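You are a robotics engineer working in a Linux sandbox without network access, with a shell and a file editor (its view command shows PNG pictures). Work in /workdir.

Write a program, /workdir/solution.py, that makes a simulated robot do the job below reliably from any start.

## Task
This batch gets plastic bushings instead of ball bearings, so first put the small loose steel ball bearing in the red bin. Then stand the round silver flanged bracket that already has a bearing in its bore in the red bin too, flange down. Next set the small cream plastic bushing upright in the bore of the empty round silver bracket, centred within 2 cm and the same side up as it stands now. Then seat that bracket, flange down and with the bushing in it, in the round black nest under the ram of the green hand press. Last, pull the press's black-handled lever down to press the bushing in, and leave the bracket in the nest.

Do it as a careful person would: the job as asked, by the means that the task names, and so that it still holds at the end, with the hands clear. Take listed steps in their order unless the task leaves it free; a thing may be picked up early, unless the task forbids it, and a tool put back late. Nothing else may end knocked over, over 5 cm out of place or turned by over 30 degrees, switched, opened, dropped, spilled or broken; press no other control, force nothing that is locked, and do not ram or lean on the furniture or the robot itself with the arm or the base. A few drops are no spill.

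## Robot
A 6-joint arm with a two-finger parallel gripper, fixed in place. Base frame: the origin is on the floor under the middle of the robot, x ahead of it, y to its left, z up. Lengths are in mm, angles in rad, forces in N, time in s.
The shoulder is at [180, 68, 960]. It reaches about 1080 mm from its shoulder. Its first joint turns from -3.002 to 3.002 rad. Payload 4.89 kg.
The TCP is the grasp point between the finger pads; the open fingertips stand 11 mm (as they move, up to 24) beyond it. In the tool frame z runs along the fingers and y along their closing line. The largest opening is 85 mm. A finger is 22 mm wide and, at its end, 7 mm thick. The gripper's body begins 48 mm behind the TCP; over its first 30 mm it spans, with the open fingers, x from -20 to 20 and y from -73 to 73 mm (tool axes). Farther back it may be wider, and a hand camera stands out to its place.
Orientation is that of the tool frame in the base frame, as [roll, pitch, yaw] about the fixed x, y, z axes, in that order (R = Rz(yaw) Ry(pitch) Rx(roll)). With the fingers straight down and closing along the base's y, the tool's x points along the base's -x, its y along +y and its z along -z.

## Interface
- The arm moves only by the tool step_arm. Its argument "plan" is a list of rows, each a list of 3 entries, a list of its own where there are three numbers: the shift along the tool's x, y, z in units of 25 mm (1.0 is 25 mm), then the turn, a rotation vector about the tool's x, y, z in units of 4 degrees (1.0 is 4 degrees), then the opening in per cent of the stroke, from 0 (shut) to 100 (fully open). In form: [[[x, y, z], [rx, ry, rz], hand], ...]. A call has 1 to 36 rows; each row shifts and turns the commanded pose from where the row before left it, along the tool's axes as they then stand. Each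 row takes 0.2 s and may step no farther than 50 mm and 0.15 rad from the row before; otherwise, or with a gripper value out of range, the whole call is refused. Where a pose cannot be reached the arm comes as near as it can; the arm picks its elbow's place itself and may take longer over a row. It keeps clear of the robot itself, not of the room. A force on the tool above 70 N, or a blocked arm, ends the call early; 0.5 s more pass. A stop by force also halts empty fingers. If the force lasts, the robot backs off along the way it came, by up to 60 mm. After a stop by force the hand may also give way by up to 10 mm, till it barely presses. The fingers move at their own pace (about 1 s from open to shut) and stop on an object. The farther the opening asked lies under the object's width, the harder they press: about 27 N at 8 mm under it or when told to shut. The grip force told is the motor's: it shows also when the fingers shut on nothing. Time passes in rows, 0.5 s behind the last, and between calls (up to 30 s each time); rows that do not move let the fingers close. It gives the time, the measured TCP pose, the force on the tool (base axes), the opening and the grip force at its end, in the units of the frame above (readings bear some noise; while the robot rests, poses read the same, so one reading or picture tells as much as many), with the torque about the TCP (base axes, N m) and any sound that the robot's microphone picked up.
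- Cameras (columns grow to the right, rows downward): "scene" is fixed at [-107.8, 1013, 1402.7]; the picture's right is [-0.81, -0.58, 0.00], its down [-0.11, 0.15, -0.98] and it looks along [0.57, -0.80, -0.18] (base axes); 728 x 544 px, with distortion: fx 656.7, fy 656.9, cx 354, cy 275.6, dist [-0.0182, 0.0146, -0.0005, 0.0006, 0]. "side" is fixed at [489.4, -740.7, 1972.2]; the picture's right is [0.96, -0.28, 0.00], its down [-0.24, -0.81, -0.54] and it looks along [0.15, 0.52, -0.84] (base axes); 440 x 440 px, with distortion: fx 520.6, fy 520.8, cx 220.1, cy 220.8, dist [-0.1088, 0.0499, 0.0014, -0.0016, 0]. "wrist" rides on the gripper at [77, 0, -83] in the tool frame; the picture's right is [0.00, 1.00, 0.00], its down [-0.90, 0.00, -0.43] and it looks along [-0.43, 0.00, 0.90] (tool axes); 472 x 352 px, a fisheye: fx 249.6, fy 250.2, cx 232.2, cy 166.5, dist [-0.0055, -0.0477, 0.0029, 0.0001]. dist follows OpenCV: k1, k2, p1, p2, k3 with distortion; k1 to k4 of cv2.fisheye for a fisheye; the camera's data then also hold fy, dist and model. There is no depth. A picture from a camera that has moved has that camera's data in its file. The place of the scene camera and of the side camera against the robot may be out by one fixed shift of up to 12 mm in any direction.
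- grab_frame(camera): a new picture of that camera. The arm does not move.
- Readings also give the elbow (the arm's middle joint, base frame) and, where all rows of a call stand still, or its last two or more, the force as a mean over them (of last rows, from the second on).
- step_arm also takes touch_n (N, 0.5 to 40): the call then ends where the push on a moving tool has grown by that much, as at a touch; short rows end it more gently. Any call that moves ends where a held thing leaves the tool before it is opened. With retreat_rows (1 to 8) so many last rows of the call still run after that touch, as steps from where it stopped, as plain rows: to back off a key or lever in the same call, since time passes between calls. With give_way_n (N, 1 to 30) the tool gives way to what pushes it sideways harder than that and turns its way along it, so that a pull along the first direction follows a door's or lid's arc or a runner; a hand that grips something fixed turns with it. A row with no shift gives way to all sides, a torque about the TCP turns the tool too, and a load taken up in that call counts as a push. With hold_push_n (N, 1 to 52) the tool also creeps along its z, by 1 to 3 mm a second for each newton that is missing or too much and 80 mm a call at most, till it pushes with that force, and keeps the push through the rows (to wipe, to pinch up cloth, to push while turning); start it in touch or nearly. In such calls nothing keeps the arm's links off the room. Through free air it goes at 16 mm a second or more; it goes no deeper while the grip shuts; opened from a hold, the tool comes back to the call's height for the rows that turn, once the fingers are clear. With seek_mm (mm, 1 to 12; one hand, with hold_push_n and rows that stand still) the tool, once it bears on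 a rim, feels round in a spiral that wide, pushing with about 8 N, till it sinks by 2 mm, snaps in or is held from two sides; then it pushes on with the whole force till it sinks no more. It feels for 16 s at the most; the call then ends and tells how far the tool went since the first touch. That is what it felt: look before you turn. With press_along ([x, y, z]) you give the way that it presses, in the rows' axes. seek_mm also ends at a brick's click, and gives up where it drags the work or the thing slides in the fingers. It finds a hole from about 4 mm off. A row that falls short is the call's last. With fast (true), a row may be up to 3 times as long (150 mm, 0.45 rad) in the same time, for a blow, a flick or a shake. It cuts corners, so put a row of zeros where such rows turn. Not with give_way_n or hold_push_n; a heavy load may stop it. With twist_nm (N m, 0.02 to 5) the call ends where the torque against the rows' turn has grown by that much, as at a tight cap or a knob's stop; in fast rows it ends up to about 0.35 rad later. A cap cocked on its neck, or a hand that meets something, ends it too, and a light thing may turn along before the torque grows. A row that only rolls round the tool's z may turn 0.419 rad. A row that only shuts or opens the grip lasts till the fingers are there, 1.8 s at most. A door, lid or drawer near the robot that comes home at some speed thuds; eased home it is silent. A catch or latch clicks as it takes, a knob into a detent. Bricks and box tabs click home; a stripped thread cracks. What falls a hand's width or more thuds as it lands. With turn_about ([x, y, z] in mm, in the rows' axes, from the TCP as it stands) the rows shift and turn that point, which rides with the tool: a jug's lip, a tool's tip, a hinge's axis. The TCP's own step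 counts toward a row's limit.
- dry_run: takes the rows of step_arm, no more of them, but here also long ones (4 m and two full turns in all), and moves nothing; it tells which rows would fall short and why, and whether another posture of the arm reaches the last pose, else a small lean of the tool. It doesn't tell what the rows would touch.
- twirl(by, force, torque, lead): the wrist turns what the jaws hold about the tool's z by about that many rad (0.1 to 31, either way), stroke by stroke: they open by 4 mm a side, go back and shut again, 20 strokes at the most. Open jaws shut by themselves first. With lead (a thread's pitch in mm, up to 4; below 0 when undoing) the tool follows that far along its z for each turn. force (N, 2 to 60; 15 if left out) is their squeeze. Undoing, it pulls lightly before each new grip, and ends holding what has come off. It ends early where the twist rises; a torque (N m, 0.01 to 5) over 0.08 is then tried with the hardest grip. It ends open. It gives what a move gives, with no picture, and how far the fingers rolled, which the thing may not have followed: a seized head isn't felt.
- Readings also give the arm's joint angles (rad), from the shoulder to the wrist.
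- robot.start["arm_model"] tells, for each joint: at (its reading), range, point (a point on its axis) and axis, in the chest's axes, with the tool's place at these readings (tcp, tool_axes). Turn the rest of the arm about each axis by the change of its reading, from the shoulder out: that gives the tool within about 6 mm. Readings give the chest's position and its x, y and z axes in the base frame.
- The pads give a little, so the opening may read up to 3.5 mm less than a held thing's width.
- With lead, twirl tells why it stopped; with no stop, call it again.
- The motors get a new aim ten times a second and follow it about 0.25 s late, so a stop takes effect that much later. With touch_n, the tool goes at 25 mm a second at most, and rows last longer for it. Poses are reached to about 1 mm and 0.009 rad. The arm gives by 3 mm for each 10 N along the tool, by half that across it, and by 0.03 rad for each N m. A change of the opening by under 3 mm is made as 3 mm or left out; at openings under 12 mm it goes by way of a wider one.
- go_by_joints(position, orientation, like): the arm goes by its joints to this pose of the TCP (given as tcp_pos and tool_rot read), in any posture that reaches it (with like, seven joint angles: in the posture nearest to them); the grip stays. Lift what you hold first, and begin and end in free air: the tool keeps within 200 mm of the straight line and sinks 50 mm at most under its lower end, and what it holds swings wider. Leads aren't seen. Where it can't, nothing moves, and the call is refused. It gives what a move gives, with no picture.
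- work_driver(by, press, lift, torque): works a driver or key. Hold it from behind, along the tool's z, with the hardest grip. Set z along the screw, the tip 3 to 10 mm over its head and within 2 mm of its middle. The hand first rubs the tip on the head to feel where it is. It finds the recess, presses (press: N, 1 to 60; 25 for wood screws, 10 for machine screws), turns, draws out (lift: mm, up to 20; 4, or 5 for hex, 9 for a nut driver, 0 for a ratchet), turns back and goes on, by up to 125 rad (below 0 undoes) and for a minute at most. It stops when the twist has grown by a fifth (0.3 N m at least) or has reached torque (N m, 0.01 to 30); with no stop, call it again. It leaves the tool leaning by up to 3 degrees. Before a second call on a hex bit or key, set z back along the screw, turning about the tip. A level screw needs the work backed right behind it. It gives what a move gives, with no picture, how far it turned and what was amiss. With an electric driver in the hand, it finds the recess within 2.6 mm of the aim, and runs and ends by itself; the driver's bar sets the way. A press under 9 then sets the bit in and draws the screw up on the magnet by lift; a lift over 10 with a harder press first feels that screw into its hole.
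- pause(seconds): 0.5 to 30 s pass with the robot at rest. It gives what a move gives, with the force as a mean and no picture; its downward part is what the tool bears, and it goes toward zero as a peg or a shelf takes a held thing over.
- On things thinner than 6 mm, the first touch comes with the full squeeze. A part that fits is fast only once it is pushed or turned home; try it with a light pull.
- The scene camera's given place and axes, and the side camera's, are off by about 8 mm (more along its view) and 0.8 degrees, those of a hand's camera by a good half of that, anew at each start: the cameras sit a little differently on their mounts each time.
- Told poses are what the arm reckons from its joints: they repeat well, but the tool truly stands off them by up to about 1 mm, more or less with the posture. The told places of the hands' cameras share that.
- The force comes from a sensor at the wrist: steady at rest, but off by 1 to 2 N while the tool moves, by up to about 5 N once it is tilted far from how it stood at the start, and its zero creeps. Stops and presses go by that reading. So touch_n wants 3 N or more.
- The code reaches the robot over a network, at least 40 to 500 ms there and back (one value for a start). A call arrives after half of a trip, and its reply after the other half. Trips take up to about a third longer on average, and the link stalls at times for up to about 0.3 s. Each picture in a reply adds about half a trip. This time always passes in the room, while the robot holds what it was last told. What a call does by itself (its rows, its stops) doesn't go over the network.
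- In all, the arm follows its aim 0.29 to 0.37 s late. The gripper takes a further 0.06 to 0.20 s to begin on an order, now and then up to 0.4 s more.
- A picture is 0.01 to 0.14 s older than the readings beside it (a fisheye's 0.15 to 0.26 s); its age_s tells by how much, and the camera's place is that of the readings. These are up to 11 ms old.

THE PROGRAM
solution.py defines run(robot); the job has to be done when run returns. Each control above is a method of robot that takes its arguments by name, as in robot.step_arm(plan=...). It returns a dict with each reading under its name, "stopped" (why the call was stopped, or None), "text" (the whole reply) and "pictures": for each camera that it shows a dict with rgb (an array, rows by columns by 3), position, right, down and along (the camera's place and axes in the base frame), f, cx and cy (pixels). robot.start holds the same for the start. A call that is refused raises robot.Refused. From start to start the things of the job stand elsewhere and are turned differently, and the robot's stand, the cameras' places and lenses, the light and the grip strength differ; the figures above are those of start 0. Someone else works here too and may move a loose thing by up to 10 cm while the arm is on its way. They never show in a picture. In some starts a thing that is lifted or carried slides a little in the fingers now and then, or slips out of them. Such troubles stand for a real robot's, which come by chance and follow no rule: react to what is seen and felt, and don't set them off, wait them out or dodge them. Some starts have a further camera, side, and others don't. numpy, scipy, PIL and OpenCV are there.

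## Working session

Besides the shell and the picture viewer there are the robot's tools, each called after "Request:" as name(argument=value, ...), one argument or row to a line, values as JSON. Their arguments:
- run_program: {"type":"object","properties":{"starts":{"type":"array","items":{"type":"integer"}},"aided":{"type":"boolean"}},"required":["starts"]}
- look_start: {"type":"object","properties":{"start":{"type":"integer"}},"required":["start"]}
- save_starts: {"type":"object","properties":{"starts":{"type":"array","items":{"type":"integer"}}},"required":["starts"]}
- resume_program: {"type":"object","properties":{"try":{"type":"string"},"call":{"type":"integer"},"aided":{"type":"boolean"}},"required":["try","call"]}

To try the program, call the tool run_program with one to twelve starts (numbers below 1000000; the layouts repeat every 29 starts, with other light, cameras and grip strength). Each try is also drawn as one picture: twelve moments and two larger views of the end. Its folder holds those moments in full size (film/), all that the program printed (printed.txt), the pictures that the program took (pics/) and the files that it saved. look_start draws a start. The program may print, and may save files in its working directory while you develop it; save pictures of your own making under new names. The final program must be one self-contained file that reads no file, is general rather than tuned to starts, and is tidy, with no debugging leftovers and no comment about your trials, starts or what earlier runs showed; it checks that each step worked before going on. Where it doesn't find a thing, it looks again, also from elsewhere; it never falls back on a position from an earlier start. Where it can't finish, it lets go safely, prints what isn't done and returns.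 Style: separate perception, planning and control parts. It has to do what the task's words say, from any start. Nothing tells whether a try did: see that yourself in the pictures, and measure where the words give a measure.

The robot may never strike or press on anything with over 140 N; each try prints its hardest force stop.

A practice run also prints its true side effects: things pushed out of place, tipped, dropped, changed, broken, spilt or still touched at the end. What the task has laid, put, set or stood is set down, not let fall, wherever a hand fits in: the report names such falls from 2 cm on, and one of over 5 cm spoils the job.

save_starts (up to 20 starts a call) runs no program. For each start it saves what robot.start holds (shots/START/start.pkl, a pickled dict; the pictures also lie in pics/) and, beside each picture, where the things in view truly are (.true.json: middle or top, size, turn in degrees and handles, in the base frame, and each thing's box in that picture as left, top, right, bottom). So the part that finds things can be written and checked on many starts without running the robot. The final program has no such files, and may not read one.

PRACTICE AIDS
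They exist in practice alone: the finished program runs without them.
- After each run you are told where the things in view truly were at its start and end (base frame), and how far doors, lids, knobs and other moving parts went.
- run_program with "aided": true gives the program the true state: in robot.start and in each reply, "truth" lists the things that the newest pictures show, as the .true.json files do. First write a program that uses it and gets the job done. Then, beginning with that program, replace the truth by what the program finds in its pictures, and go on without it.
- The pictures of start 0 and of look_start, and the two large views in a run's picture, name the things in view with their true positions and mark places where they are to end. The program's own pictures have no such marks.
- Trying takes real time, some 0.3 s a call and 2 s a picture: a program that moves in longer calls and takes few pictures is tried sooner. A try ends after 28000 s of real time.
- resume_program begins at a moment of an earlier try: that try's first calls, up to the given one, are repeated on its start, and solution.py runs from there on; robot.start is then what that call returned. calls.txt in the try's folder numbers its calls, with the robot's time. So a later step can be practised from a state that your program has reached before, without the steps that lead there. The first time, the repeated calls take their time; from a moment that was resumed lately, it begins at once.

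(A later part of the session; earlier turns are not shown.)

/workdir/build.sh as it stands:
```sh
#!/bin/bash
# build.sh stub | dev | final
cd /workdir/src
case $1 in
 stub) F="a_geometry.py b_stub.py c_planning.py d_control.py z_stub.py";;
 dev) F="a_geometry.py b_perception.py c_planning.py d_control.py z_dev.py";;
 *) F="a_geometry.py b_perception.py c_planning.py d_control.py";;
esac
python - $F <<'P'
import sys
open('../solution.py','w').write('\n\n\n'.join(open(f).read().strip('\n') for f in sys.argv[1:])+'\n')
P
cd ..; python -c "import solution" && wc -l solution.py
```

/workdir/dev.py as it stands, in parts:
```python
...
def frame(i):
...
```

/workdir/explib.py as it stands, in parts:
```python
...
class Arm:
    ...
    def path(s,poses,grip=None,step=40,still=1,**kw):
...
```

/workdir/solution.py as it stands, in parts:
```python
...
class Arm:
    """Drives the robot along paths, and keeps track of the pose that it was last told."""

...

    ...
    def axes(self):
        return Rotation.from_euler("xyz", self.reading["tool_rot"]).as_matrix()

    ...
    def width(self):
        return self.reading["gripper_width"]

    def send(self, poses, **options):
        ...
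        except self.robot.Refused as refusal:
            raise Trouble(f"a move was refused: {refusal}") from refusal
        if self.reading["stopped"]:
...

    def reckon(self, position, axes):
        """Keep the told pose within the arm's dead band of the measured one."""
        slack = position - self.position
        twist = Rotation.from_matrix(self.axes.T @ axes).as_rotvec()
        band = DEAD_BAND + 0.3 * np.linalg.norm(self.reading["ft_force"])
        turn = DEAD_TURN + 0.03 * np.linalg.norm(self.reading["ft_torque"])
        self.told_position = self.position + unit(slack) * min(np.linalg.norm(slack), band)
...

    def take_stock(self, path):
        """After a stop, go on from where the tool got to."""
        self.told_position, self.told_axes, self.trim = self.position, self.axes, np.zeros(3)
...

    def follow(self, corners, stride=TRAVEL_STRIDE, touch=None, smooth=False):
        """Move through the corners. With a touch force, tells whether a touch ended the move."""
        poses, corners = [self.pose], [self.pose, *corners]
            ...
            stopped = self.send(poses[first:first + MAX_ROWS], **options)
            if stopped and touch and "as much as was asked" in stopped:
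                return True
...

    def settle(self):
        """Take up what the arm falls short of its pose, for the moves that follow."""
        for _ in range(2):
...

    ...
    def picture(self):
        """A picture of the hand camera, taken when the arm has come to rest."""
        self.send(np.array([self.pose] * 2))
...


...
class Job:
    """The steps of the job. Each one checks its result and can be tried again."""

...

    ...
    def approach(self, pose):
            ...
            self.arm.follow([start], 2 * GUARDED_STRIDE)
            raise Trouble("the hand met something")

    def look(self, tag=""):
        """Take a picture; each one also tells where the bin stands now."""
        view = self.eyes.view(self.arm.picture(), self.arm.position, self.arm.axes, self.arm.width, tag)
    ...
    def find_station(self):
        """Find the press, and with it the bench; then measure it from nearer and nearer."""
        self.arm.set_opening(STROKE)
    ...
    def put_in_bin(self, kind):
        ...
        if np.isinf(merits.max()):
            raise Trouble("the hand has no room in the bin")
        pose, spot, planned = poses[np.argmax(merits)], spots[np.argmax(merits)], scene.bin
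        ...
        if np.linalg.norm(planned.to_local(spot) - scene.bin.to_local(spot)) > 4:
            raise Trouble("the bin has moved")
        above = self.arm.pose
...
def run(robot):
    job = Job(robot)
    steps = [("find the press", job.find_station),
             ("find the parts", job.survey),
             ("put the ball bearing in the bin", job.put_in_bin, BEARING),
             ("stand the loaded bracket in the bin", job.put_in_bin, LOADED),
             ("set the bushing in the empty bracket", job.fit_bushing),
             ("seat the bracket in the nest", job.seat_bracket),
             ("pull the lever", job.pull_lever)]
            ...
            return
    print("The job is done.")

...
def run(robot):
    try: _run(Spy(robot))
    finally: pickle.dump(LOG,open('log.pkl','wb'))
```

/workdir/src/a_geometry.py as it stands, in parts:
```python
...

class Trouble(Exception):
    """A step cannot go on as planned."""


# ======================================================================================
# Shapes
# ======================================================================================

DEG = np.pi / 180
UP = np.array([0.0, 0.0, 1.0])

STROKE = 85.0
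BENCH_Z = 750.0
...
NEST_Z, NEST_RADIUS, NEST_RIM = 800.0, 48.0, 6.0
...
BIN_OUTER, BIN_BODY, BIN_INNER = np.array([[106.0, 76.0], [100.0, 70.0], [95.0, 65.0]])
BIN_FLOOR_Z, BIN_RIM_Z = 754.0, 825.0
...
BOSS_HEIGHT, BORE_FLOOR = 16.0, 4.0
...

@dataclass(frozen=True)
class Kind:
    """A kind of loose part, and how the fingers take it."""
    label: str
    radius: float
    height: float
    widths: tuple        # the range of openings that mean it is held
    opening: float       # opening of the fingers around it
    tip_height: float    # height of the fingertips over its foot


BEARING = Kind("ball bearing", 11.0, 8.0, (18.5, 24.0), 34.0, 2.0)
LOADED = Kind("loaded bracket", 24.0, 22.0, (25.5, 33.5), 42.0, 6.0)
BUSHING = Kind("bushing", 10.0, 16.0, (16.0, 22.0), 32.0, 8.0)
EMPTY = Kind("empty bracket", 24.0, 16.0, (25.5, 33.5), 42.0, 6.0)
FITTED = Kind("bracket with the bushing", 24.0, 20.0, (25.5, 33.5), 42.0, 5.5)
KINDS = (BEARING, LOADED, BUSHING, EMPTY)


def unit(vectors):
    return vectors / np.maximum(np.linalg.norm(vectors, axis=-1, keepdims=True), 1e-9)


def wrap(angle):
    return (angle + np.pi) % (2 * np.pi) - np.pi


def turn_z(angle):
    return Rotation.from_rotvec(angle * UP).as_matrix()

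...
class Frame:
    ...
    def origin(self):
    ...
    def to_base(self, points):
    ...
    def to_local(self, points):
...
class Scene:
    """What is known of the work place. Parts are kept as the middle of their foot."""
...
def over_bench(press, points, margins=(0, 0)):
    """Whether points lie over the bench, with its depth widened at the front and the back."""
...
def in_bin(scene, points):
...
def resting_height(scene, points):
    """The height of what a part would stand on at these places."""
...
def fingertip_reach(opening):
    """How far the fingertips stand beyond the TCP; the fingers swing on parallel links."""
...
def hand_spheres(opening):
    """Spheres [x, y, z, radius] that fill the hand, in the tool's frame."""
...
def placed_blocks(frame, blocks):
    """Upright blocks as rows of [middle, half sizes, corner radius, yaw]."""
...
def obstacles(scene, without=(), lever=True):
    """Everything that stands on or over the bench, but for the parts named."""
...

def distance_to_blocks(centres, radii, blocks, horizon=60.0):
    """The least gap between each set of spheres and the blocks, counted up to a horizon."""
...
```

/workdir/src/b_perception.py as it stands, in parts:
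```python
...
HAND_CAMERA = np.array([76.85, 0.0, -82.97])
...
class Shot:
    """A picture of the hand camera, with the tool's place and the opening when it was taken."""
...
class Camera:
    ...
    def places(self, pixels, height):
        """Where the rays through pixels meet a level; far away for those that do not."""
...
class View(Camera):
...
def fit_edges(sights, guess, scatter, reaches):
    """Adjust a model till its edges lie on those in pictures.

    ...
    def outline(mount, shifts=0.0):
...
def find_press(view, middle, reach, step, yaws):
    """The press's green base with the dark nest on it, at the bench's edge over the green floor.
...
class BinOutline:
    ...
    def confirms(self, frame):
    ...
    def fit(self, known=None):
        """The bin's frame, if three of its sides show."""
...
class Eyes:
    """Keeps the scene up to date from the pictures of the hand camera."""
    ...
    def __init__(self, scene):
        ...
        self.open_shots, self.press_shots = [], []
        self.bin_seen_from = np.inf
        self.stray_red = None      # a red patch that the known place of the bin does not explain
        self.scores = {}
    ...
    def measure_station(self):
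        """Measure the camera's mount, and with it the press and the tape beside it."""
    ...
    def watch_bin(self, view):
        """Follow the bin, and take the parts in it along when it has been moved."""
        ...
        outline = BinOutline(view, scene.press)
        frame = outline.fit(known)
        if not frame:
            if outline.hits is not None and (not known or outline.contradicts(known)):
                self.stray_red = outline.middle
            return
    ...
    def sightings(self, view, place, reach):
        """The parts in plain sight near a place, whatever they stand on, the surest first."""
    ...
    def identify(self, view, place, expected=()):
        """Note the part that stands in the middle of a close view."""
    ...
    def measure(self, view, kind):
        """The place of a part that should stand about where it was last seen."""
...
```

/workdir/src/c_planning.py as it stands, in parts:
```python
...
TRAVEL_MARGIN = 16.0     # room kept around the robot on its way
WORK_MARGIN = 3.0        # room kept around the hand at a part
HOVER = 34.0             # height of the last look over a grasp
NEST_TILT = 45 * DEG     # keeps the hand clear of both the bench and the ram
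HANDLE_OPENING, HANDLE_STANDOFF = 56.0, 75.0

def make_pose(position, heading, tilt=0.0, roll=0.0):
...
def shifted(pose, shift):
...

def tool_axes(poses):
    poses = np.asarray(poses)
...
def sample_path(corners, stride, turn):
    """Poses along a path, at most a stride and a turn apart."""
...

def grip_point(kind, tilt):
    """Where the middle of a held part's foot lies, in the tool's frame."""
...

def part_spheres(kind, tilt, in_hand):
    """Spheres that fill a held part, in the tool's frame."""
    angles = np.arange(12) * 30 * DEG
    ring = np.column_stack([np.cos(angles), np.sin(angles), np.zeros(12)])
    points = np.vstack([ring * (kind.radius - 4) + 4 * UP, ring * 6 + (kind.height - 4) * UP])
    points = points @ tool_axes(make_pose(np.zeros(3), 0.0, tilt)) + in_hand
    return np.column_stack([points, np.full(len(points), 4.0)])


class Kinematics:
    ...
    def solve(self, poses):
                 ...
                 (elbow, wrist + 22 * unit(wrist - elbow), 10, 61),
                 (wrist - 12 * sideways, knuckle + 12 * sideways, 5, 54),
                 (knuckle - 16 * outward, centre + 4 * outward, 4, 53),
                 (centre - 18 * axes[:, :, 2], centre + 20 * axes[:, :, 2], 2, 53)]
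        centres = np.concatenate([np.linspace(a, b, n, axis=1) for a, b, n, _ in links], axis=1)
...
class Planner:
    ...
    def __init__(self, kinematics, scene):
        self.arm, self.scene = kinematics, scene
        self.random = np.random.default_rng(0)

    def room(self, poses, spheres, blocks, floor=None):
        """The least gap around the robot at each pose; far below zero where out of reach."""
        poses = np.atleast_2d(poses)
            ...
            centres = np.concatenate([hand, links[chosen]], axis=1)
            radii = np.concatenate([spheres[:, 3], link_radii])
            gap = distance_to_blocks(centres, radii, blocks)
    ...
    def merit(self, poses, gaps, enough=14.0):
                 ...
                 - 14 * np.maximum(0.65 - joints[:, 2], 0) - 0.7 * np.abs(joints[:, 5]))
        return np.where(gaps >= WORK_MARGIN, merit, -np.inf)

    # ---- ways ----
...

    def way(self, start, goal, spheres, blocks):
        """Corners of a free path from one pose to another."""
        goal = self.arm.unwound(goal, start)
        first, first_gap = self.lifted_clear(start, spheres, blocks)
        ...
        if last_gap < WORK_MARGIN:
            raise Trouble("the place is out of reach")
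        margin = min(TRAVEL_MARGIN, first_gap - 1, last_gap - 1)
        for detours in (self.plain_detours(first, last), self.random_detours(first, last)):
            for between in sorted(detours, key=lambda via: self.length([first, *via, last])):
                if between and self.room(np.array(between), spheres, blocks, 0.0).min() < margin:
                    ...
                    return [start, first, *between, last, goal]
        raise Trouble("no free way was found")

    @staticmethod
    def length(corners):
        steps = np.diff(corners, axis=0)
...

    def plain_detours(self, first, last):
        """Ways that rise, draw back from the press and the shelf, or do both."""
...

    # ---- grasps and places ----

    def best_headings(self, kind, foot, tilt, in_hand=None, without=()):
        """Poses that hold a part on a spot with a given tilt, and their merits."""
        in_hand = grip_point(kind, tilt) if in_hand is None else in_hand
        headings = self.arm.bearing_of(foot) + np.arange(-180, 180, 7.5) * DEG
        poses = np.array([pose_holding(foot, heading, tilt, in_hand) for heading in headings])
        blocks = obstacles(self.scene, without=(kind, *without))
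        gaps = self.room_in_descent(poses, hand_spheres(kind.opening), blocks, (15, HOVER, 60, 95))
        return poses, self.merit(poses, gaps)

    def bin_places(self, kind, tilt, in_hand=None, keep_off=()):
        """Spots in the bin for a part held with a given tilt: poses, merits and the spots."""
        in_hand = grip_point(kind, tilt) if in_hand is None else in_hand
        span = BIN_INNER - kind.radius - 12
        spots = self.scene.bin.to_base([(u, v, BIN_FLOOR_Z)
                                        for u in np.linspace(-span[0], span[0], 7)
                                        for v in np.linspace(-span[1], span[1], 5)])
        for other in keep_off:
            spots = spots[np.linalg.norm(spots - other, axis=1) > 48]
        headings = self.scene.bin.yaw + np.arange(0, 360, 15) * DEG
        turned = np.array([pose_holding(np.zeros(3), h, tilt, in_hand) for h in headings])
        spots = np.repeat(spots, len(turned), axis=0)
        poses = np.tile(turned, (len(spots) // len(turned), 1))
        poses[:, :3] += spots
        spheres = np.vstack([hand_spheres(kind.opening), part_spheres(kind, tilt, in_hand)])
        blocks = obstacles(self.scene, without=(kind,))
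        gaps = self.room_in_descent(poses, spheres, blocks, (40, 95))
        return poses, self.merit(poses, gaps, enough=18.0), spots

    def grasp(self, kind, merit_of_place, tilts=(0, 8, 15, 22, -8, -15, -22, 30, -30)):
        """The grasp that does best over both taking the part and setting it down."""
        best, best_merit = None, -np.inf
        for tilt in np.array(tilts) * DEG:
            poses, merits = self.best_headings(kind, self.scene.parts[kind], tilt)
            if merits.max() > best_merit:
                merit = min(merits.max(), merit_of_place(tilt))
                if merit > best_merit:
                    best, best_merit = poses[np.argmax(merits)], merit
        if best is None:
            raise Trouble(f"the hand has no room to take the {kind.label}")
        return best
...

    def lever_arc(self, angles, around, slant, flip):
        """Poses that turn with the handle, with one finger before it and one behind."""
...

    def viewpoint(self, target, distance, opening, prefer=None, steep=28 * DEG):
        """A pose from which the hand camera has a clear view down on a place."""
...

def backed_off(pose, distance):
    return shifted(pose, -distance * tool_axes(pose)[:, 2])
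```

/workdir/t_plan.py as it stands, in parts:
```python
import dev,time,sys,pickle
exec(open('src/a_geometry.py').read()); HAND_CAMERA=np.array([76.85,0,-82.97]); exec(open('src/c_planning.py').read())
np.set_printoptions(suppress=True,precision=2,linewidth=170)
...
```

```bash
cd /workdir && cp -r src src_bak1 && python - <<'E'
s=open('src/c_planning.py').read()
def rep(a,b,n=1):
    global s
    assert s.count(a)>=1,a
    s=s.replace(a,b) if n==0 else s.replace(a,b,n)
rep('''HOVER = 34.0             # height of the last look over a grasp
''','''HOVER = 34.0             # height of the last look over a place
SAFE_HEIGHT = 97.0       # at this height over a place the hand and its load clear the bin
NEST_HOVER = NEST_RIM + 10
''')
rep('''def part_spheres(kind, tilt, in_hand):
    """Spheres that fill a held part, in the tool's frame."""
    angles = np.arange(12) * 30 * DEG
    ring = np.column_stack([np.cos(angles), np.sin(angles), np.zeros(12)])
    points = np.vstack([ring * (kind.radius - 4) + 4 * UP, ring * 6 + (kind.height - 4) * UP])
    points = points @ tool_axes(make_pose(np.zeros(3), 0.0, tilt)) + in_hand
    return np.column_stack([points, np.full(len(points), 4.0)])
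''','''@dataclass
class Hold:
    """A part in the fingers: the hand's tilt, and where the part's foot lies in the tool's frame."""
    kind: Kind
    tilt: float
    in_hand: np.ndarray

    def pose(self, foot, heading):
        """The pose that puts the part on a given spot."""
        pose = make_pose(foot, heading, self.tilt)
        return shifted(pose, -tool_axes(pose) @ self.in_hand)

    def spheres(self):
        """Spheres that fill the part, in the tool's frame."""
        angles = np.arange(12) * 30 * DEG
        ring = np.column_stack([np.cos(angles), np.sin(angles), np.zeros(12)])
        points = np.vstack([ring * (self.kind.radius - 4) + 4 * UP,
                            ring * 6 + (self.kind.height - 4) * UP])
        points = points @ tool_axes(make_pose(np.zeros(3), 0.0, self.tilt)) + self.in_hand
        return np.column_stack([points, np.full(len(points), 4.0)])


def planned_hold(kind, tilt):
    """The hold that puts the lowest corner of the fingertips at the part's gripping height."""
    corner = 10.0 * np.clip(tilt / (30 * DEG), -1, 1)
    lowest = np.array([corner, 0.0, fingertip_reach(np.mean(kind.widths))])
    rise = kind.tip_height + (11.0 - abs(corner)) * abs(np.sin(tilt))
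    return Hold(kind, tilt, lowest + rise * np.array([np.sin(tilt), 0.0, np.cos(tilt)]))
''')
a=s.index('def grip_point(kind, tilt):'); b=s.index('@dataclass\nclass Hold')
s=s[:a]+s[b:]
rep('''def tool_axes(poses):''','''def backed_off(pose, distance):
    return shifted(pose, -distance * tool_axes(pose)[:, 2])


def tool_axes(poses):''')
s=s[:s.rindex('\n\ndef backed_off')]
rep('''knuckle + 12 * sideways, 5, 54)''','''knuckle + 12 * sideways, 5, 51)''')
rep('''centre + 4 * outward, 4, 53)''','''centre + 4 * outward, 4, 50)''')
rep('''centre + 20 * axes[:, :, 2], 2, 53)''','''centre + 20 * axes[:, :, 2], 2, 50)''')
rep('''        self.random = np.random.default_rng(0)
''','''        self.random = np.random.default_rng(0)
        self.padding = 0.0       # more room around the arm's links, once they have been blocked
        self.variety = 0.0       # how far to stray from the best choice, once that has failed
''')
rep('''radii = np.concatenate([spheres[:, 3], link_radii])''','''radii = np.concatenate([spheres[:, 3], link_radii + self.padding])''')
rep('''        return np.where(gaps >= WORK_MARGIN, merit, -np.inf)
''','''        merit += self.random.normal(0, self.variety, len(poses))
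        return np.where(gaps >= WORK_MARGIN, merit, -np.inf)
''')
rep('''    def way(self, start, goal, spheres, blocks):
        """Corners of a free path from one pose to another."""
''','''    def way(self, start, goal, spheres, blocks, loaded=False):
        """Corners of a free path from one pose to another; a load is kept over the bench."""
        def cost(between):
            corners = np.array([first, *between, last])
            steps = np.diff(corners, axis=0)
            off_bench = ~over_bench(self.scene.press, corners[1:-1, :3], (-25, 0))
            return (np.linalg.norm(steps[:, :3], axis=1).sum() + 300 * loaded * off_bench.sum()
                    + 12 * (np.abs(steps).sum(1) > 1).sum())

''')
rep('''sorted(detours, key=lambda via: self.length([first, *via, last])):''','''sorted(detours, key=cost):''')
a=s.index('    @staticmethod\n    def length'); b=s.index('    def plain_detours')
s=s[:a]+s[b:]
a=s.index('    # ---- grasps and places ----'); b=s.index('    def lever_arc')
s=s[:a]+'''    # ---- grasps and places ----

    def headings(self, hold, foot, without=()):
        """Poses that hold a part on a spot, and their merits."""
        headings = self.arm.bearing_of(foot) + np.arange(-180, 180, 7.5) * DEG
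        poses = np.array([hold.pose(foot, heading) for heading in headings])
        blocks = obstacles(self.scene, without=(hold.kind, *without))
        gaps = self.room_in_descent(poses, hand_spheres(hold.kind.opening), blocks,
                                    (15, HOVER, 60, SAFE_HEIGHT))
        return poses, self.merit(poses, gaps)

    def bore_places(self, hold):
        """Poses that hold the bushing as deep in the bracket as the fingers go, and their merits."""
        foot = self.scene.parts[EMPTY] + (BOSS_HEIGHT - BUSHING.tip_height) * UP
        return self.headings(hold, foot, without=(EMPTY,))

    def bin_places(self, hold):
        """Poses that stand a held part on a free spot in the bin, and their merits."""
        kind, scene = hold.kind, self.scene
        span = BIN_INNER - kind.radius - 12
        spots = scene.bin.to_base([(u, v, BIN_FLOOR_Z) for u in np.linspace(-span[0], span[0], 7)
                                   for v in np.linspace(-span[1], span[1], 5)])
        for other, foot in scene.parts.items():
            if other is not kind:
                spots = spots[np.linalg.norm(spots - foot, axis=1) > 50]
        turned = np.array([hold.pose(np.zeros(3), scene.bin.yaw + turn)
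                           for turn in np.arange(0, 360, 15) * DEG])
        poses = np.concatenate([shifted(turned, spot) for spot in spots])
        spheres = np.vstack([hand_spheres(kind.opening), hold.spheres()])
        blocks = obstacles(scene, without=(kind,))
        gaps = self.room_in_descent(poses, spheres, blocks, (40, SAFE_HEIGHT))
        return poses, self.merit(poses, gaps, enough=18.0)

    def bench_place(self, hold, near):
        """A pose that stands a held part on an open spot of the bench, before the shelf."""
        spots = self.scene.press.to_base([(u, v, BENCH_Z) for u in (-30, 10, 50)
                                          for v in range(150, 620, 30)])
        blocks = obstacles(self.scene, without=(hold.kind,))
        gaps = distance_to_blocks(spots[:, None] + 6 * UP, np.zeros(1), blocks, horizon=110.0)
        order = np.argsort(0.03 * np.linalg.norm(spots - near, axis=1) - gaps)
        for spot in spots[order][gaps[order] > hold.kind.radius + 15]:
            poses, merits = self.headings(hold, spot)
            if np.isfinite(merits.max()):
                return poses[np.argmax(merits)]
        raise Trouble("there is no open spot on the bench")

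    def grasp(self, kind, places=None, tilts=GRASP_TILTS):
        """The grasp that does best over both taking the part and setting it down, or None."""
        best, best_merit = None, -np.inf
        for tilt in tilts:
            hold = planned_hold(kind, tilt)
            poses, merits = self.headings(hold, self.scene.parts[kind])
            if merits.max() > best_merit:
                merit = min(merits.max(), places(hold)[1].max() if places else np.inf)
                if merit > best_merit:
                    best, best_merit = poses[np.argmax(merits)], merit
        return best

    def nest_approach(self, hold):
        """Poses beside the press, seated in the nest, and drawn back from it."""
        press, spheres = self.scene.press, hand_spheres(FITTED.opening)
        blocks = obstacles(self.scene, without=(FITTED,))
        best, best_merit = None, -np.inf
        for offset, entry in product(np.arange(-60, 31, 10) * DEG, np.array([95, 125, 180]) * DEG):
            heading = press.yaw + offset
            seated = hold.pose(press.to_base([0, 0, NEST_Z]), heading)
            over = shifted(seated, NEST_HOVER * UP)
            beside = shifted(over, turn_z(press.yaw + entry) @ [105, 0, 0])
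            away = shifted(over, turn_z(heading) @ [-125, 0, 8])
            if self.room_along([seated, over, away], spheres, blocks) > WORK_MARGIN:
                gap = self.room_along([beside, over], spheres, blocks)
                merit = self.merit(seated[None], np.array([gap]))[0] - 3 * abs(offset) - 4 * entry
                if merit > best_merit:
                    best, best_merit = np.array([beside, seated, away]), merit
        if best is None:
            raise Trouble("the hand cannot reach the nest")
        return best

'''+s[b:]
a=s.index('    def viewpoint(')
s=s[:a]+'''    # ---- places to look from ----

    def viewpoint(self, target, distance, spheres, tilts, slope, turn):
        """A pose with a clear view down on a place, at about a given slope and heading."""
        offsets, tilts, aims = np.array(list(product(
            np.arange(-150, 151, 15) * DEG, tilts, np.arange(5, 36, 10) * DEG))).T
        headings, slopes = self.scene.press.yaw + turn + offsets, tilts + aims
        eyes = target + distance * np.column_stack([
            -np.sin(slopes) * np.cos(headings), -np.sin(slopes) * np.sin(headings), np.cos(slopes)])
        poses = np.column_stack([eyes, headings, tilts, np.zeros(len(eyes))])
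        poses[:, :3] -= tool_axes(poses) @ HAND_CAMERA

        blocks = obstacles(self.scene, without=self.scene.parts)
        sight = np.linspace(target + 12 * UP, eyes, 30, axis=1)[:, 1:]
        tall = blocks[blocks[:, 2] + blocks[:, 5] > target[2] + 20]
        hidden = np.maximum(26 - distance_to_blocks(sight, np.zeros(1), tall), 0)
        costs = np.abs(offsets) + 2 * np.abs(slopes - slope) + np.abs(tilts) + 0.15 * hidden
        costs += self.random.normal(0, 0.2 * self.variety, len(costs))
        costs[self.room(poses, spheres, blocks, floor=0.0) < TRAVEL_MARGIN + 4] = np.inf
        if np.isinf(costs.min()):
            raise Trouble("there is no place to look from")
        return poses[np.argmin(costs)]

    def lookouts(self):
        """Places on the bench to search, each with a heading to look at it from."""
        spots = [(70, 150), (70, 340), (70, 530), (20, -170), (70, 720), (210, 480), (210, 250),
                 (170, 60), (50, -350)]
        return [(self.scene.press.to_base([u, v, BENCH_Z]), turn * DEG)
                for turn in (0, 70, -70) for u, v in spots]

    def overview(self):
        """A pose well clear of everything, with the press and the bench's edge in sight."""
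        return make_pose(self.scene.press.to_base([-200, 200, 1170]), self.scene.press.yaw)
'''
rep('''HANDLE_OPENING, HANDLE_STANDOFF''','''GRASP_TILTS = np.array([0, 8, 15, 22, -8, -15, -22, 30, -30, 38, -38, 45]) * DEG
HANDLE_OPENING, HANDLE_STANDOFF''')
open('src/c_planning.py','w').write(s)

s=open('src/a_geometry.py').read()
rep('''def distance_to_blocks(''','''def bin_leeway(scene):
    """The room that the bin could take up, were it pushed aside."""
    long, wide = BIN_OUTER + 100
    return placed_blocks(scene.bin, [((-long, long), (-wide, wide), (BENCH_Z, BIN_RIM_Z), 100)])


def distance_to_blocks(''')
rep('''class Trouble(Exception):
    """A step cannot go on as planned."""
''','''class Trouble(Exception):
    """A step cannot go on as planned."""


class Blocked(Trouble):
    """The arm was stopped on its way."""


class Undone(Trouble):
    """What the step before has done no longer holds."""
''')
open('src/a_geometry.py','w').write(s)

s=open('src/b_perception.py').read()
rep('''        self.bin_seen_from = np.inf
''','''        self.bin_seen_from, self.bin_in_sight = np.inf, False
''')
rep('''        frame = outline.fit(known)
        if not frame:
''','''        frame = outline.fit(known)
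        self.bin_in_sight = bool(frame or known and outline.confirms(known))
        if not frame:
''')
open('src/b_perception.py','w').write(s)
E
cat > src/d_control.py <<'E'
# ======================================================================================
# Control
# ======================================================================================

MAX_ROWS, ROW_SHIFT, ROW_TURN = 36, 25.0, 4 * DEG
TRAVEL_STRIDE, CARRY_STRIDE, GUARDED_STRIDE, FEELING_STRIDE = 38.0, 24.0, 5.0, 1.5
DEAD_BAND, DEAD_TURN = 1.2, 0.006      # how far the arm may rest from the pose it was told
GUARD_FORCE, TOUCH_FORCE, PRESS_FORCE = 7.0, 4.0, 26.0
CLOSE_LOOK, WIDE_LOOK, NEST_LOOK = 205.0, 330.0, 260.0
HANDLE_WIDTHS = (22.0, 33.0)
LEVER_FREE, LEVER_PRESSING, LEVER_END = 80, 86, 94      # degrees; the ram meets the bushing at 87
ATTEMPTS = 8


class Arm:
    """Drives the robot along paths, and keeps track of the pose that it was last told."""

    def __init__(self, robot):
        self.robot, self.reading = robot, robot.start
        self.told_position, self.told_axes = self.position, self.axes
        self.pose = make_pose(self.position, np.arctan2(-self.axes[1, 0], -self.axes[0, 0]))
        self.trail = self.pose[None]
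        self.trim = np.zeros(3)
        self.opening = self.width

    @property
    def position(self):
        return np.array(self.reading["tcp_pos"], float)

    @property
    def axes(self):
        return Rotation.from_euler("xyz", self.reading["tool_rot"]).as_matrix()

    @property
    def width(self):
        return self.reading["gripper_width"]

    def send(self, poses, **options):
        """One call of the robot, with a row for each pose. Tells why it was stopped, if it was."""
        rows, grip = [], float(np.clip(100 * self.opening / STROKE, 0, 100))
        position, axes = self.told_position, self.told_axes
        for target, turned in zip(poses[:, :3] + self.trim, tool_axes(poses)):
            turn = Rotation.from_matrix(axes.T @ turned).as_rotvec()
            shift = axes.T @ (target - position)
            rows.append([np.round(shift / ROW_SHIFT, 6).tolist(),
                         np.round(turn / ROW_TURN, 6).tolist(), grip])
            position, axes = target, turned
        try:
            self.reading = self.robot.step_arm(plan=rows, **options)
        except self.robot.Refused as refusal:
            raise Trouble(f"a move was refused: {refusal}") from refusal
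        if self.reading["stopped"]:
            self.take_stock(sample_path([self.pose, *poses], 2.0, 0.01))
        else:
            self.pose = poses[-1]
            self.reckon(position, axes)
        return self.reading["stopped"]

    def reckon(self, position, axes):
        """Keep the told pose within the arm's dead band of the measured one."""
        slack = position - self.position
        twist = Rotation.from_matrix(self.axes.T @ axes).as_rotvec()
        band = DEAD_BAND + 0.3 * np.linalg.norm(self.reading["ft_force"])
        turn = DEAD_TURN + 0.03 * np.linalg.norm(self.reading["ft_torque"])
        self.told_position = self.position + unit(slack) * min(np.linalg.norm(slack), band)
        twist = unit(twist) * min(np.linalg.norm(twist), turn)
        self.told_axes = self.axes @ Rotation.from_rotvec(twist).as_matrix()

    def nearest(self, path):
        """The index of the pose on a path that the tool is nearest to."""
        return int(np.argmin(np.linalg.norm(path[:, :3] - self.position, axis=1)
                             + 200 * np.linalg.norm(tool_axes(path) - self.axes, axis=(1, 2))))

    def take_stock(self, path):
        """After a stop, go on from where the tool got to."""
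        self.told_position, self.told_axes, self.trim = self.position, self.axes, np.zeros(3)
        self.trail = path[:self.nearest(path) + 1]
        self.pose = make_pose(self.position, *self.trail[-1, 3:])

    def follow(self, corners, stride=TRAVEL_STRIDE, touch=None, smooth=False):
        """Move through the corners. With a touch force, tells whether a touch ended the move."""
        poses, corners = [self.pose], [self.pose, *corners]
        for start, end in zip(corners, corners[1:]):
            if np.abs(end - start).max() > 1e-6:
                poses.extend(sample_path([start, end], stride, 0.12)[1:])
                poses.extend([] if smooth else [end])
        poses = np.array([*poses, corners[-1]])
        options = {"touch_n": touch} if touch else {}
        for first in range(0, len(poses), MAX_ROWS):
            stopped = self.send(poses[first:first + MAX_ROWS], **options)
            if not stopped:
                continue
            if touch and "as much as was asked" in stopped:
                return True
            if "left the tool" in stopped:
                raise Trouble("the fingers have lost their hold")
            self.send(self.trail[:-30:-4])
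            raise Blocked(stopped)
        return False

    def approach(self, *corners):
        """Move slowly through what should be free air, and back if the hand meets something."""
        for corner in corners:
            start = self.pose
            if self.follow([corner], GUARDED_STRIDE, touch=GUARD_FORCE):
                self.follow([start], 2 * GUARDED_STRIDE)
                raise Trouble("the hand met something")

    def rise(self, height, stride=2 * GUARDED_STRIDE):
        self.follow([shifted(self.pose, height * UP)], stride)

    def settle(self):
        """Take up what the arm falls short of its pose, for the moves that follow."""
        for _ in range(2):
            miss = self.pose[:3] - self.position
            if np.linalg.norm(miss[:2]) > 0.3:
                self.trim = np.clip(self.trim + miss * [1, 1, 0], -2.0, 2.0)
                self.follow([])

    def set_opening(self, opening):
        if abs(opening - self.opening) > 1:
            self.opening = opening
            self.send(self.pose[None])

    def shot(self):
        """A picture of the hand camera, taken when the arm has come to rest."""
        self.send(np.array([self.pose] * 2))
        picture = self.robot.grab_frame(camera="wrist")["pictures"]["wrist"]
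        return Shot(picture, self.position, self.axes, self.width)


class Worker:
    """Moves about, looks for things, takes them and sets them down."""

    def __init__(self, robot):
        self.arm, self.scene = Arm(robot), Scene()
        self.planner = Planner(Kinematics(robot.start), self.scene)
        self.eyes = Eyes(self.scene)
        self.hold = None

    # ---- moving ----

    def load_spheres(self):
        return self.hold.spheres() if self.hold else np.zeros((0, 4))

    def spheres(self):
        return np.vstack([hand_spheres(self.arm.width), self.load_spheres()])

    def travel(self, goal, keep_off=()):
        """Go to a pose by a free way. Returns the whole turns that its angles were changed by."""
        arm = self.arm
        blocks = np.array([*obstacles(self.scene), *keep_off])
        *free, end = self.planner.way(arm.pose, goal, self.spheres(), blocks, bool(self.hold))
        arm.trim = np.zeros(3)
        arm.follow(free, CARRY_STRIDE if self.hold else TRAVEL_STRIDE)
        if np.abs(end - arm.pose).max() > 1e-6:
            arm.approach(end)
        self.check_hold()
        return end - goal

    def check_way_down(self, pose, without):
        """Make sure that nothing has come into the way since it was planned."""
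        blocks = obstacles(self.scene, without)
        if (self.eyes.stray_red is not None
                or self.planner.room_along([self.arm.pose, pose], self.spheres(), blocks) < 1):
            raise Trouble("the way down is no longer free")

    # ---- looking ----

    def look(self):
        """Take a picture; each one also tells where the bin stands now."""
        view = self.eyes.view(self.arm.shot(), self.load_spheres())
        self.check_hold()
        self.eyes.watch_bin(view)
        return view

    def go_to_see(self, place, distance, slope=15 * DEG, turn=0.0):
        tilts = [self.hold.tilt] if self.hold else np.array([0, 15, 30, 45]) * DEG
        self.travel(self.planner.viewpoint(place, distance, self.spheres(), tilts, slope, turn))

    def scan(self, place, turn):
        """Look over a stretch of the bench. Returns places where parts may stand."""
        self.go_to_see(place, WIDE_LOOK, 20 * DEG, turn)
        return [sighting.foot for sighting in self.eyes.sightings(self.look(), place, 230)]

    def inspect(self, place, expected=()):
        """Note which part stands at a place. Returns places near it where others may stand."""
        if place[2] > BIN_FLOOR_Z:
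            self.go_to_see(place, NEST_LOOK, 40 * DEG)
        else:
            self.go_to_see(place, CLOSE_LOOK)
        view = self.look()
        self.eyes.identify(view, place, expected)
        if any(kind in self.scene.parts for kind in expected):
            return []
        return [sighting.foot for sighting in self.eyes.sightings(view, place, 115)]

    def search(self, wanted, leads, lookouts):
        """Follow up leads, and look over the bench for more, till one of the wanted parts is known."""
        parts, inspected = self.scene.parts, []
        while not any(kind in parts for kind in wanted):
            leads = [lead for lead in leads if all(np.linalg.norm(lead - place) > 15
                                                   for place in [*parts.values(), *inspected])]
            if not leads and not lookouts:
                raise Trouble(f"the {wanted[0].label} was not found")
            try:
                if leads:
                    inspected.append(leads[0])
                    leads += self.inspect(leads[0])
                else:
                    leads = self.scan(*lookouts.pop(0))
            except OutOfReach:
                continue
        return leads

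    def locate(self, *wanted):
        """Measure a part from close by, and search for it if it is not where it was."""
        parts, leads, lookouts = self.scene.parts, [], self.planner.lookouts()
        for last in [parts.pop(kind) for kind in wanted if kind in parts][:1]:
            leads = self.inspect(last, wanted)
            lookouts = [(last, 0.0), (last, 90 * DEG), *lookouts]
        self.search(wanted, leads, lookouts)

    def find_bin(self):
        """Where the place of the bin is in doubt, look at it from above."""
        for place, turn in self.planner.lookouts()[::2]:
            red = self.eyes.stray_red
            if self.scene.bin and red is None:
                return
            self.go_to_see(place if red is None else red, 280, 10 * DEG, turn)
            self.look()
        raise Trouble("the bin was not found")

    # ---- taking and setting down ----

    def check_hold(self):
        if self.hold and self.arm.width < 8:
            raise Trouble("the fingers have lost their hold")

    def take(self, kind, grasp):
        """Close in on a part, look at it again, grip it and lift it."""
        arm, parts = self.arm, self.scene.parts
        if grasp is None:
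            raise Trouble(f"the hand has no room to take the {kind.label}")
        hover = np.interp(grasp[4], [15 * DEG, NEST_TILT], [HOVER, SAFE_HEIGHT]) * UP
        arm.set_opening(kind.opening)
        grasp = grasp + self.travel(shifted(grasp, SAFE_HEIGHT * UP))
        arm.approach(shifted(grasp, hover))
        foot = self.eyes.measure(self.look(), kind)
        grasp, parts[kind] = shifted(grasp, foot - parts[kind]), foot
        self.check_way_down(grasp, without=(kind,))
        arm.follow([shifted(grasp, hover)], GUARDED_STRIDE)
        arm.approach(grasp)
        in_hand = arm.axes.T @ (foot - arm.position) * [1, 0, 1]
        arm.set_opening(0.0)
        if not kind.widths[0] <= arm.width <= kind.widths[1]:
            arm.set_opening(kind.opening)
            raise Trouble(f"the fingers missed the {kind.label}")
        self.hold = Hold(kind, grasp[4], in_hand)
        del parts[kind]
        arm.rise(14, GUARDED_STRIDE)
        self.check_hold()

    def feel_down(self, pose, start):
        """Lower the held part gently from a height over a pose; returns the height of the touch."""
        arm, near = self.arm, shifted(pose, start * UP)
        touched = (arm.pose[2] > near[2] + 1 and arm.follow([near], GUARDED_STRIDE, GUARD_FORCE)
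                   or arm.follow([shifted(pose, -7 * UP)], FEELING_STRIDE, TOUCH_FORCE))
        self.check_hold()
        if not touched:
            raise Trouble("nothing was felt under the part")
        return arm.position[2] - pose[2]

    def feel_for_seat(self, pose, start, seated, step):
        """Lower the held part into a seat; where it lands high, try around that spot."""
        spots = [pose] + [shifted(pose, turn_z(turn) @ [step, 0, 0])
                          for turn in pose[3] + np.array([0, 180, 90, 270, 45, 225, 135, 315]) * DEG]
        heights = []
        while not heights or heights[-1] > seated and len(heights) <= len(spots):
            spot = spots[len(heights) if len(heights) < len(spots) else np.argmin(heights)]
            if heights:
                start = max(start, max(heights) + 3)
                self.arm.rise(start - heights[-1], GUARDED_STRIDE)
            self.arm.follow([shifted(spot, start * UP)], GUARDED_STRIDE)
            self.arm.settle()
            heights.append(self.feel_down(spot, start))
        return heights[-1]

    def let_go(self):
        """Open the fingers, and note the part under where it was held."""
        arm, hold, self.hold = self.arm, self.hold, None
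        foot = arm.position + arm.axes @ hold.in_hand
        foot[2] = resting_height(self.scene, foot)
        self.scene.parts[hold.kind] = foot
        arm.set_opening(hold.kind.opening)

    def set_aside(self):
        """Stand the held part on an open spot of the bench."""
        pose = self.planner.bench_place(self.hold, self.arm.position)
        pose = pose + self.travel(shifted(pose, HOVER * UP))
        self.feel_down(pose, 12)
        self.let_go()
        self.arm.rise(SAFE_HEIGHT)


class Job(Worker):
    """The steps of the job. Each one checks its result and can be tried again."""

    def find_station(self):
        """Find the press, and with it the bench; then measure it from nearer and nearer."""
        arm, eyes, scene = self.arm, self.eyes, self.scene
        arm.set_opening(STROKE)
        if not scene.press:
            self.look_round()
        self.travel(self.planner.overview())
        eyes.press_shots = [arm.shot()]
        press = scene.press
        scene.press, score = find_press(eyes.view(eyes.press_shots[0]), press.origin, 70, 4,
                                        press.yaw + np.arange(-7, 8) * DEG)
        if score < 0.5:
            scene.press = press
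            raise Trouble("the press does not show well")
        for slope, turn in np.array([(40, 0), (35, -60)]) * DEG:
            self.go_to_see(scene.press.to_base([0, 0, NEST_Z]), NEST_LOOK + 10, slope, turn)
            eyes.press_shots.append(arm.shot())
            eyes.view(eyes.press_shots[-1])
        eyes.measure_station()

    def look_round(self):
        """Look for the press from high up, turning the arm about its foot till it shows."""
        arm, foot = self.arm, self.planner.arm.base * [1, 1, 0]
        start, turned = arm.pose, 0
        for turn in (0, 30, 60, 90, -30, -60, 0):
            arm.follow([make_pose(foot + turn_z(angle) @ (start[:3] - foot), start[3] + angle)
                        for angle in np.linspace(turned, turn, 9) * DEG], smooth=True)
            press, score = find_press(self.eyes.view(arm.shot()), foot, 1150, 10,
                                      np.arange(0, 360, 5) * DEG)
            turned = turn
            if score > 0.55:
                self.scene.press = press
                return
        raise Trouble("the press was not found")

    def survey(self):
        """Find the bin and all four parts."""
        lookouts = self.planner.lookouts()
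        leads = [lead for lookout in lookouts[:3] for lead in self.scan(*lookout)]
        self.find_bin()
        lookouts = lookouts[3:]
        for kind in KINDS:
            leads = self.search((kind,), leads, lookouts)
        self.eyes.measure_station()

    def put_in_bin(self, kind):
        arm, planner, scene = self.arm, self.planner, self.scene
        self.find_bin()
        if not self.hold:
            self.locate(kind)
            grasp = planner.grasp(kind, planner.bin_places)
            if grasp is None and in_bin(scene, scene.parts[kind]):
                return
            self.take(kind, grasp)
        poses, merits = planner.bin_places(self.hold)
        if np.isinf(merits.max()):
            self.set_aside()
            raise Trouble("the hand has no room in the bin")
        pose = poses[np.argmax(merits)]
        pose = pose + self.travel(shifted(pose, SAFE_HEIGHT * UP), keep_off=bin_leeway(scene))
        self.look()
        if not self.eyes.bin_in_sight:
            self.eyes.stray_red = scene.bin.origin + BIN_RIM_Z * UP
        if not in_bin(scene, arm.position + arm.axes @ self.hold.in_hand):
            raise Trouble("the bin has moved")
        self.check_way_down(pose, without=())
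        if self.feel_down(pose, 12) > 12:
            raise Trouble("something is in the way in the bin")
        self.let_go()
        arm.rise(SAFE_HEIGHT)
        self.locate(kind)
        if not in_bin(scene, scene.parts[kind]):
            raise Trouble(f"the {kind.label} is not in the bin")

    def fit_bushing(self):
        arm, planner, parts = self.arm, self.planner, self.scene.parts
        self.locate(EMPTY, FITTED)
        if FITTED in parts:
            parts.pop(BUSHING, None)
            return
        self.find_bin()
        if not self.hold:
            self.locate(BUSHING)
            self.take(BUSHING, planner.grasp(BUSHING, planner.bore_places))
        poses, merits = planner.bore_places(self.hold)
        if np.isinf(merits.max()):
            self.set_aside()
            raise Trouble("the hand has no room at the empty bracket")
        pose = poses[np.argmax(merits)]
        pose = pose + self.travel(shifted(pose, HOVER * UP))
        foot = self.eyes.measure(self.look(), EMPTY)
        pose, parts[EMPTY] = shifted(pose, foot - parts[EMPTY]), foot
        self.check_way_down(pose, without=(EMPTY,))
        arm.follow([shifted(pose, HOVER * UP)], GUARDED_STRIDE)
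        arm.approach(shifted(pose, 17 * UP))
        if self.feel_for_seat(pose, 17, seated=5.0, step=1.3) > 5.0:
            raise Trouble("the bushing does not go into the bore")
        self.let_go()
        del parts[BUSHING]
        arm.rise(SAFE_HEIGHT)
        self.locate(EMPTY, FITTED)
        if FITTED not in parts:
            raise Trouble("the bushing is not in the bore")

    def bracket_in_nest(self):
        """Look at the bracket; tells whether it sits in the nest."""
        self.locate(FITTED, EMPTY)
        if FITTED not in self.scene.parts:
            raise Undone("the bushing has left the bracket")
        return np.linalg.norm(self.scene.press.to_local(self.scene.parts[FITTED])[:2]) < 8

    def seat_bracket(self):
        arm, planner = self.arm, self.planner
        if not self.hold:
            if self.bracket_in_nest():
                return
            self.find_bin()
            grasp = planner.grasp(FITTED, tilts=[NEST_TILT])
            self.take(FITTED, planner.grasp(FITTED) if grasp is None else grasp)
        if self.hold.tilt != NEST_TILT:
            self.set_aside()
            raise Trouble("the bracket had to be moved to where the hand has room")
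        poses = planner.nest_approach(self.hold)
        _, seated, away = poses + self.travel(poses[0])
        arm.approach(shifted(seated, NEST_HOVER * UP))
        self.feel_for_seat(seated, NEST_HOVER, seated=3.5, step=2.5)
        self.let_go()
        lifted = shifted(arm.pose, 9 * UP)
        arm.follow([lifted, backed_off(lifted, 25), away], GUARDED_STRIDE)
        if not self.bracket_in_nest():
            raise Trouble("the bracket is not in the nest")

    def pull_lever(self):
        arm, planner = self.arm, self.planner
        arc = planner.lever_arc(np.arange(LEVER_END + 1) * DEG, *planner.lever_grip())
        arm.set_opening(HANDLE_OPENING)
        arc += self.travel(backed_off(arc[0], HANDLE_STANDOFF))
        standoff = arm.pose
        arm.approach(arc[0])
        try:
            arm.set_opening(0.0)
            self.check_handle()
            arm.follow(arc[4:LEVER_FREE + 1:4], CARRY_STRIDE, smooth=True)
            arm.follow(arc[LEVER_FREE + 1:], 2.5, touch=PRESS_FORCE, smooth=True)
            self.check_handle()
            if arm.nearest(arc) < LEVER_PRESSING:
                raise Trouble("the lever stopped short")
        finally:
            arm.follow([*arc[:arm.nearest(arc)][::-4], arc[0]], CARRY_STRIDE, smooth=True)
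            arm.set_opening(HANDLE_OPENING)
            arm.follow([standoff], 2 * GUARDED_STRIDE)
        if not self.bracket_in_nest():
            raise Undone("the bracket has left the nest")

    def check_handle(self):
        if not HANDLE_WIDTHS[0] < self.arm.width < HANDLE_WIDTHS[1]:
            raise Trouble("the handle is not in the fingers")

    def recover(self, trouble, count):
        """Get ready to try a step again, with other choices each further time."""
        if self.hold and self.arm.width < 8:
            self.let_go()
        self.planner.padding += 7 * isinstance(trouble, Blocked)
        self.planner.variety = min(max(count - 1, 0), 3)

    def withdraw(self):
        """Set down what is still held, and take the hand away from the work."""
        self.planner.padding = self.planner.variety = 0.0
        try:
            if self.hold:
                self.set_aside()
            if self.scene.press:
                self.travel(self.planner.overview())
        except Trouble as trouble:
            print(f"The hand could not withdraw: {trouble}.")


def run(robot):
    job = Job(robot)
    steps = [("find the press", job.find_station),
             ("find the bin and the parts", job.survey),
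             ("put the ball bearing in the bin", lambda: job.put_in_bin(BEARING)),
             ("stand the loaded bracket in the bin", lambda: job.put_in_bin(LOADED)),
             ("set the bushing in the empty bracket", job.fit_bushing),
             ("seat the bracket in the nest", job.seat_bracket),
             ("press the bushing in", job.pull_lever)]
    done, troubles = 0, [0] * len(steps)
    while done < len(steps) and max(troubles) < ATTEMPTS:
        name, step = steps[done]
        try:
            step()
            done += 1
            job.planner.padding = job.planner.variety = 0.0
        except Trouble as trouble:
            print(f"Trying to {name}: {trouble}.")
            troubles[done] += 1
            job.recover(trouble, troubles[done])
            done -= isinstance(trouble, Undone)
    job.withdraw()
    left = "; ".join(name for name, _ in steps[done:])
    print(f"Not done: {left}." if left else "The job is done.")
E
python - <<'E'
import os; os.chdir('/workdir')
s=open('src/a_geometry.py').read()
s=s.replace('''class Blocked(Trouble):''','''class OutOfReach(Trouble):
    """The arm has no free way to a place."""


class Blocked(Trouble):''')
open('src/a_geometry.py','w').write(s)
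s=open('src/c_planning.py').read()
for m in ('the place is out of reach','no free way was found','there is no place to look from'):
    s=s.replace('raise Trouble("%s")'%m,'raise OutOfReach("%s")'%m)
open('src/c_planning.py','w').write(s)
E
cat > src/z_dev.py <<'E'
import pickle, sys
NAMES=dict(zip((*KINDS,FITTED),('ball bearing','loaded bearing bracket','drive coupling','bearing bracket','bearing bracket')))
TRUTH={}; LOG=[]; NPIC=[0]; JOB=[]; NOTES=open('notes.txt','w') if __name__!='solution' or True else None
def say(*a): print(len(LOG),*a,file=NOTES,flush=True)
def note(r):
    seen=set()
    for t in r.get('truth',[]):
        n=t['name']+('_top' if 'top' in t else '')
        if n in seen or ('moves' in t and 'ball' in n): n+='_2'
        seen.add(n); TRUTH[n]=t
def stack():
    f=sys._getframe(2); out=[]
    while f and f.f_code.co_name!='run':
        if f.f_code.co_name[0]!='<': out.append(f.f_code.co_name)
        f=f.f_back
    return '/'.join(out[::-1])
class Spy:
    def __init__(s,r): s.r=r; s.start=r.start; s.Refused=r.Refused; note(r.start); pickle.dump(r.start,open('start.pkl','wb'))
    def step_arm(s,**k):
        r=s.r.step_arm(**k); note(r); LOG.append(({**{a:b for a,b in r.items() if a not in('text','pictures')},'where':stack()},len(k['plan']),k.get('touch_n')))
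        if r['stopped'] and 'as much as' not in r['stopped']: say('STOP',stack(),r['stopped'][:60],r['tcp_pos'])
        return r
    def grab_frame(s,**k):
        r=s.r.grab_frame(**k); note(r); j=JOB[0]; a=j.arm
        pickle.dump(dict(pic=r['pictures']['wrist'],position=a.position,axes=a.axes,width=a.width,tag=stack(),truth=dict(TRUTH),call=len(LOG),held=j.load_spheres(),used=j.eyes.mount,
             now=[t['name'] for t in r.get('truth',[])]),open('p%02d.pkl'%NPIC[0],'wb')); NPIC[0]+=1
        return r
def miss(kind,foot):
    t=TRUTH.get(NAMES[kind]); return None if not t else np.round(foot[:2]-t['centre'][:2],1).tolist()+([('TILT',t['tilt'])] if t['tilt']>3 else [])
def hook(cls,name,after):
    f=getattr(cls,name)
    def g(s,*a,**k):
        r=f(s,*a,**k); after(s,r,*a); return r
    g.__code__=g.__code__.replace(co_name='<hook>'); setattr(cls,name,g)
hook(Worker,'__init__',lambda s,r,*a:JOB.append(s))
hook(Eyes,'sightings',lambda s,r,v,p,reach:say('p%d'%(NPIC[0]-1),'sight',reach,[(x.kind.label[:3],round(x.score,2),miss(x.kind,x.foot)) for x in r]))
hook(Worker,'feel_down',lambda s,r,*a:say('touch',s.hold.kind.label,round(r,1)))
hook(Worker,'take',lambda s,r,k,g:say('took',k.label,s.arm.width,'tilt',round(g[4]/DEG)))
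def _st(s,r):
    n=TRUTH.get('line press nest_top')
    say('press',s.scene.press,n and (np.round(s.scene.press.origin[:2]-n['top'][:2],1),round(wrap(s.scene.press.yaw-(n['yaw']+90)*DEG)/DEG,2)),'mount',np.round(s.mount[:3],1),np.round(s.mount[3:]/DEG,2),'tape',s.scene.tape and s.scene.press.to_local(s.scene.tape.origin).round())
hook(Eyes,'measure_station',_st)
hook(Job,'recover',lambda s,r,t,c:say('TROUBLE',t))
hook(Job,'check_handle',lambda s,r:say('handle',s.arm.width,s.arm.reading['ft_force'],TRUTH.get('line press lever',{}).get('now')))
_run=run
def run(robot):
    try: _run(Spy(robot))
    finally: pickle.dump(LOG,open('log.pkl','wb'))
E
sed -i "s/NOTES=open('notes.txt','w') if __name__!='solution' or True else None/NOTES=[]/; s/def say(\*a): print(len(LOG),\*a,file=NOTES,flush=True)/def say(*a): NOTES.append(' '.join(map(str,(len(LOG),*a))))/; s/finally: pickle.dump(LOG,open('log.pkl','wb'))/finally: pickle.dump(LOG,open('log.pkl','wb')); open('notes.txt','w').write('\\\\n'.join(NOTES)+'\\\\n')/" src/z_dev.py; ./build.sh dev; tail -3 solution.py; which pyflakes flake8 pylint
```

```text
1682 solution.py
def run(robot):
    try: _run(Spy(robot))
    finally: pickle.dump(LOG,open('log.pkl','wb')); open('notes.txt','w').write('\n'.join(NOTES)+'\n')which: no pyflakes in (/usr/local/sbin:/usr/local/bin:/usr/sbin:/usr/bin:/sbin:/bin)
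which: no flake8 in (/usr/local/sbin:/usr/local/bin:/usr/sbin:/usr/bin:/sbin:/bin)
which: no pylint in (/usr/local/sbin:/usr/local/bin:/usr/sbin:/usr/bin:/sbin:/bin)
```

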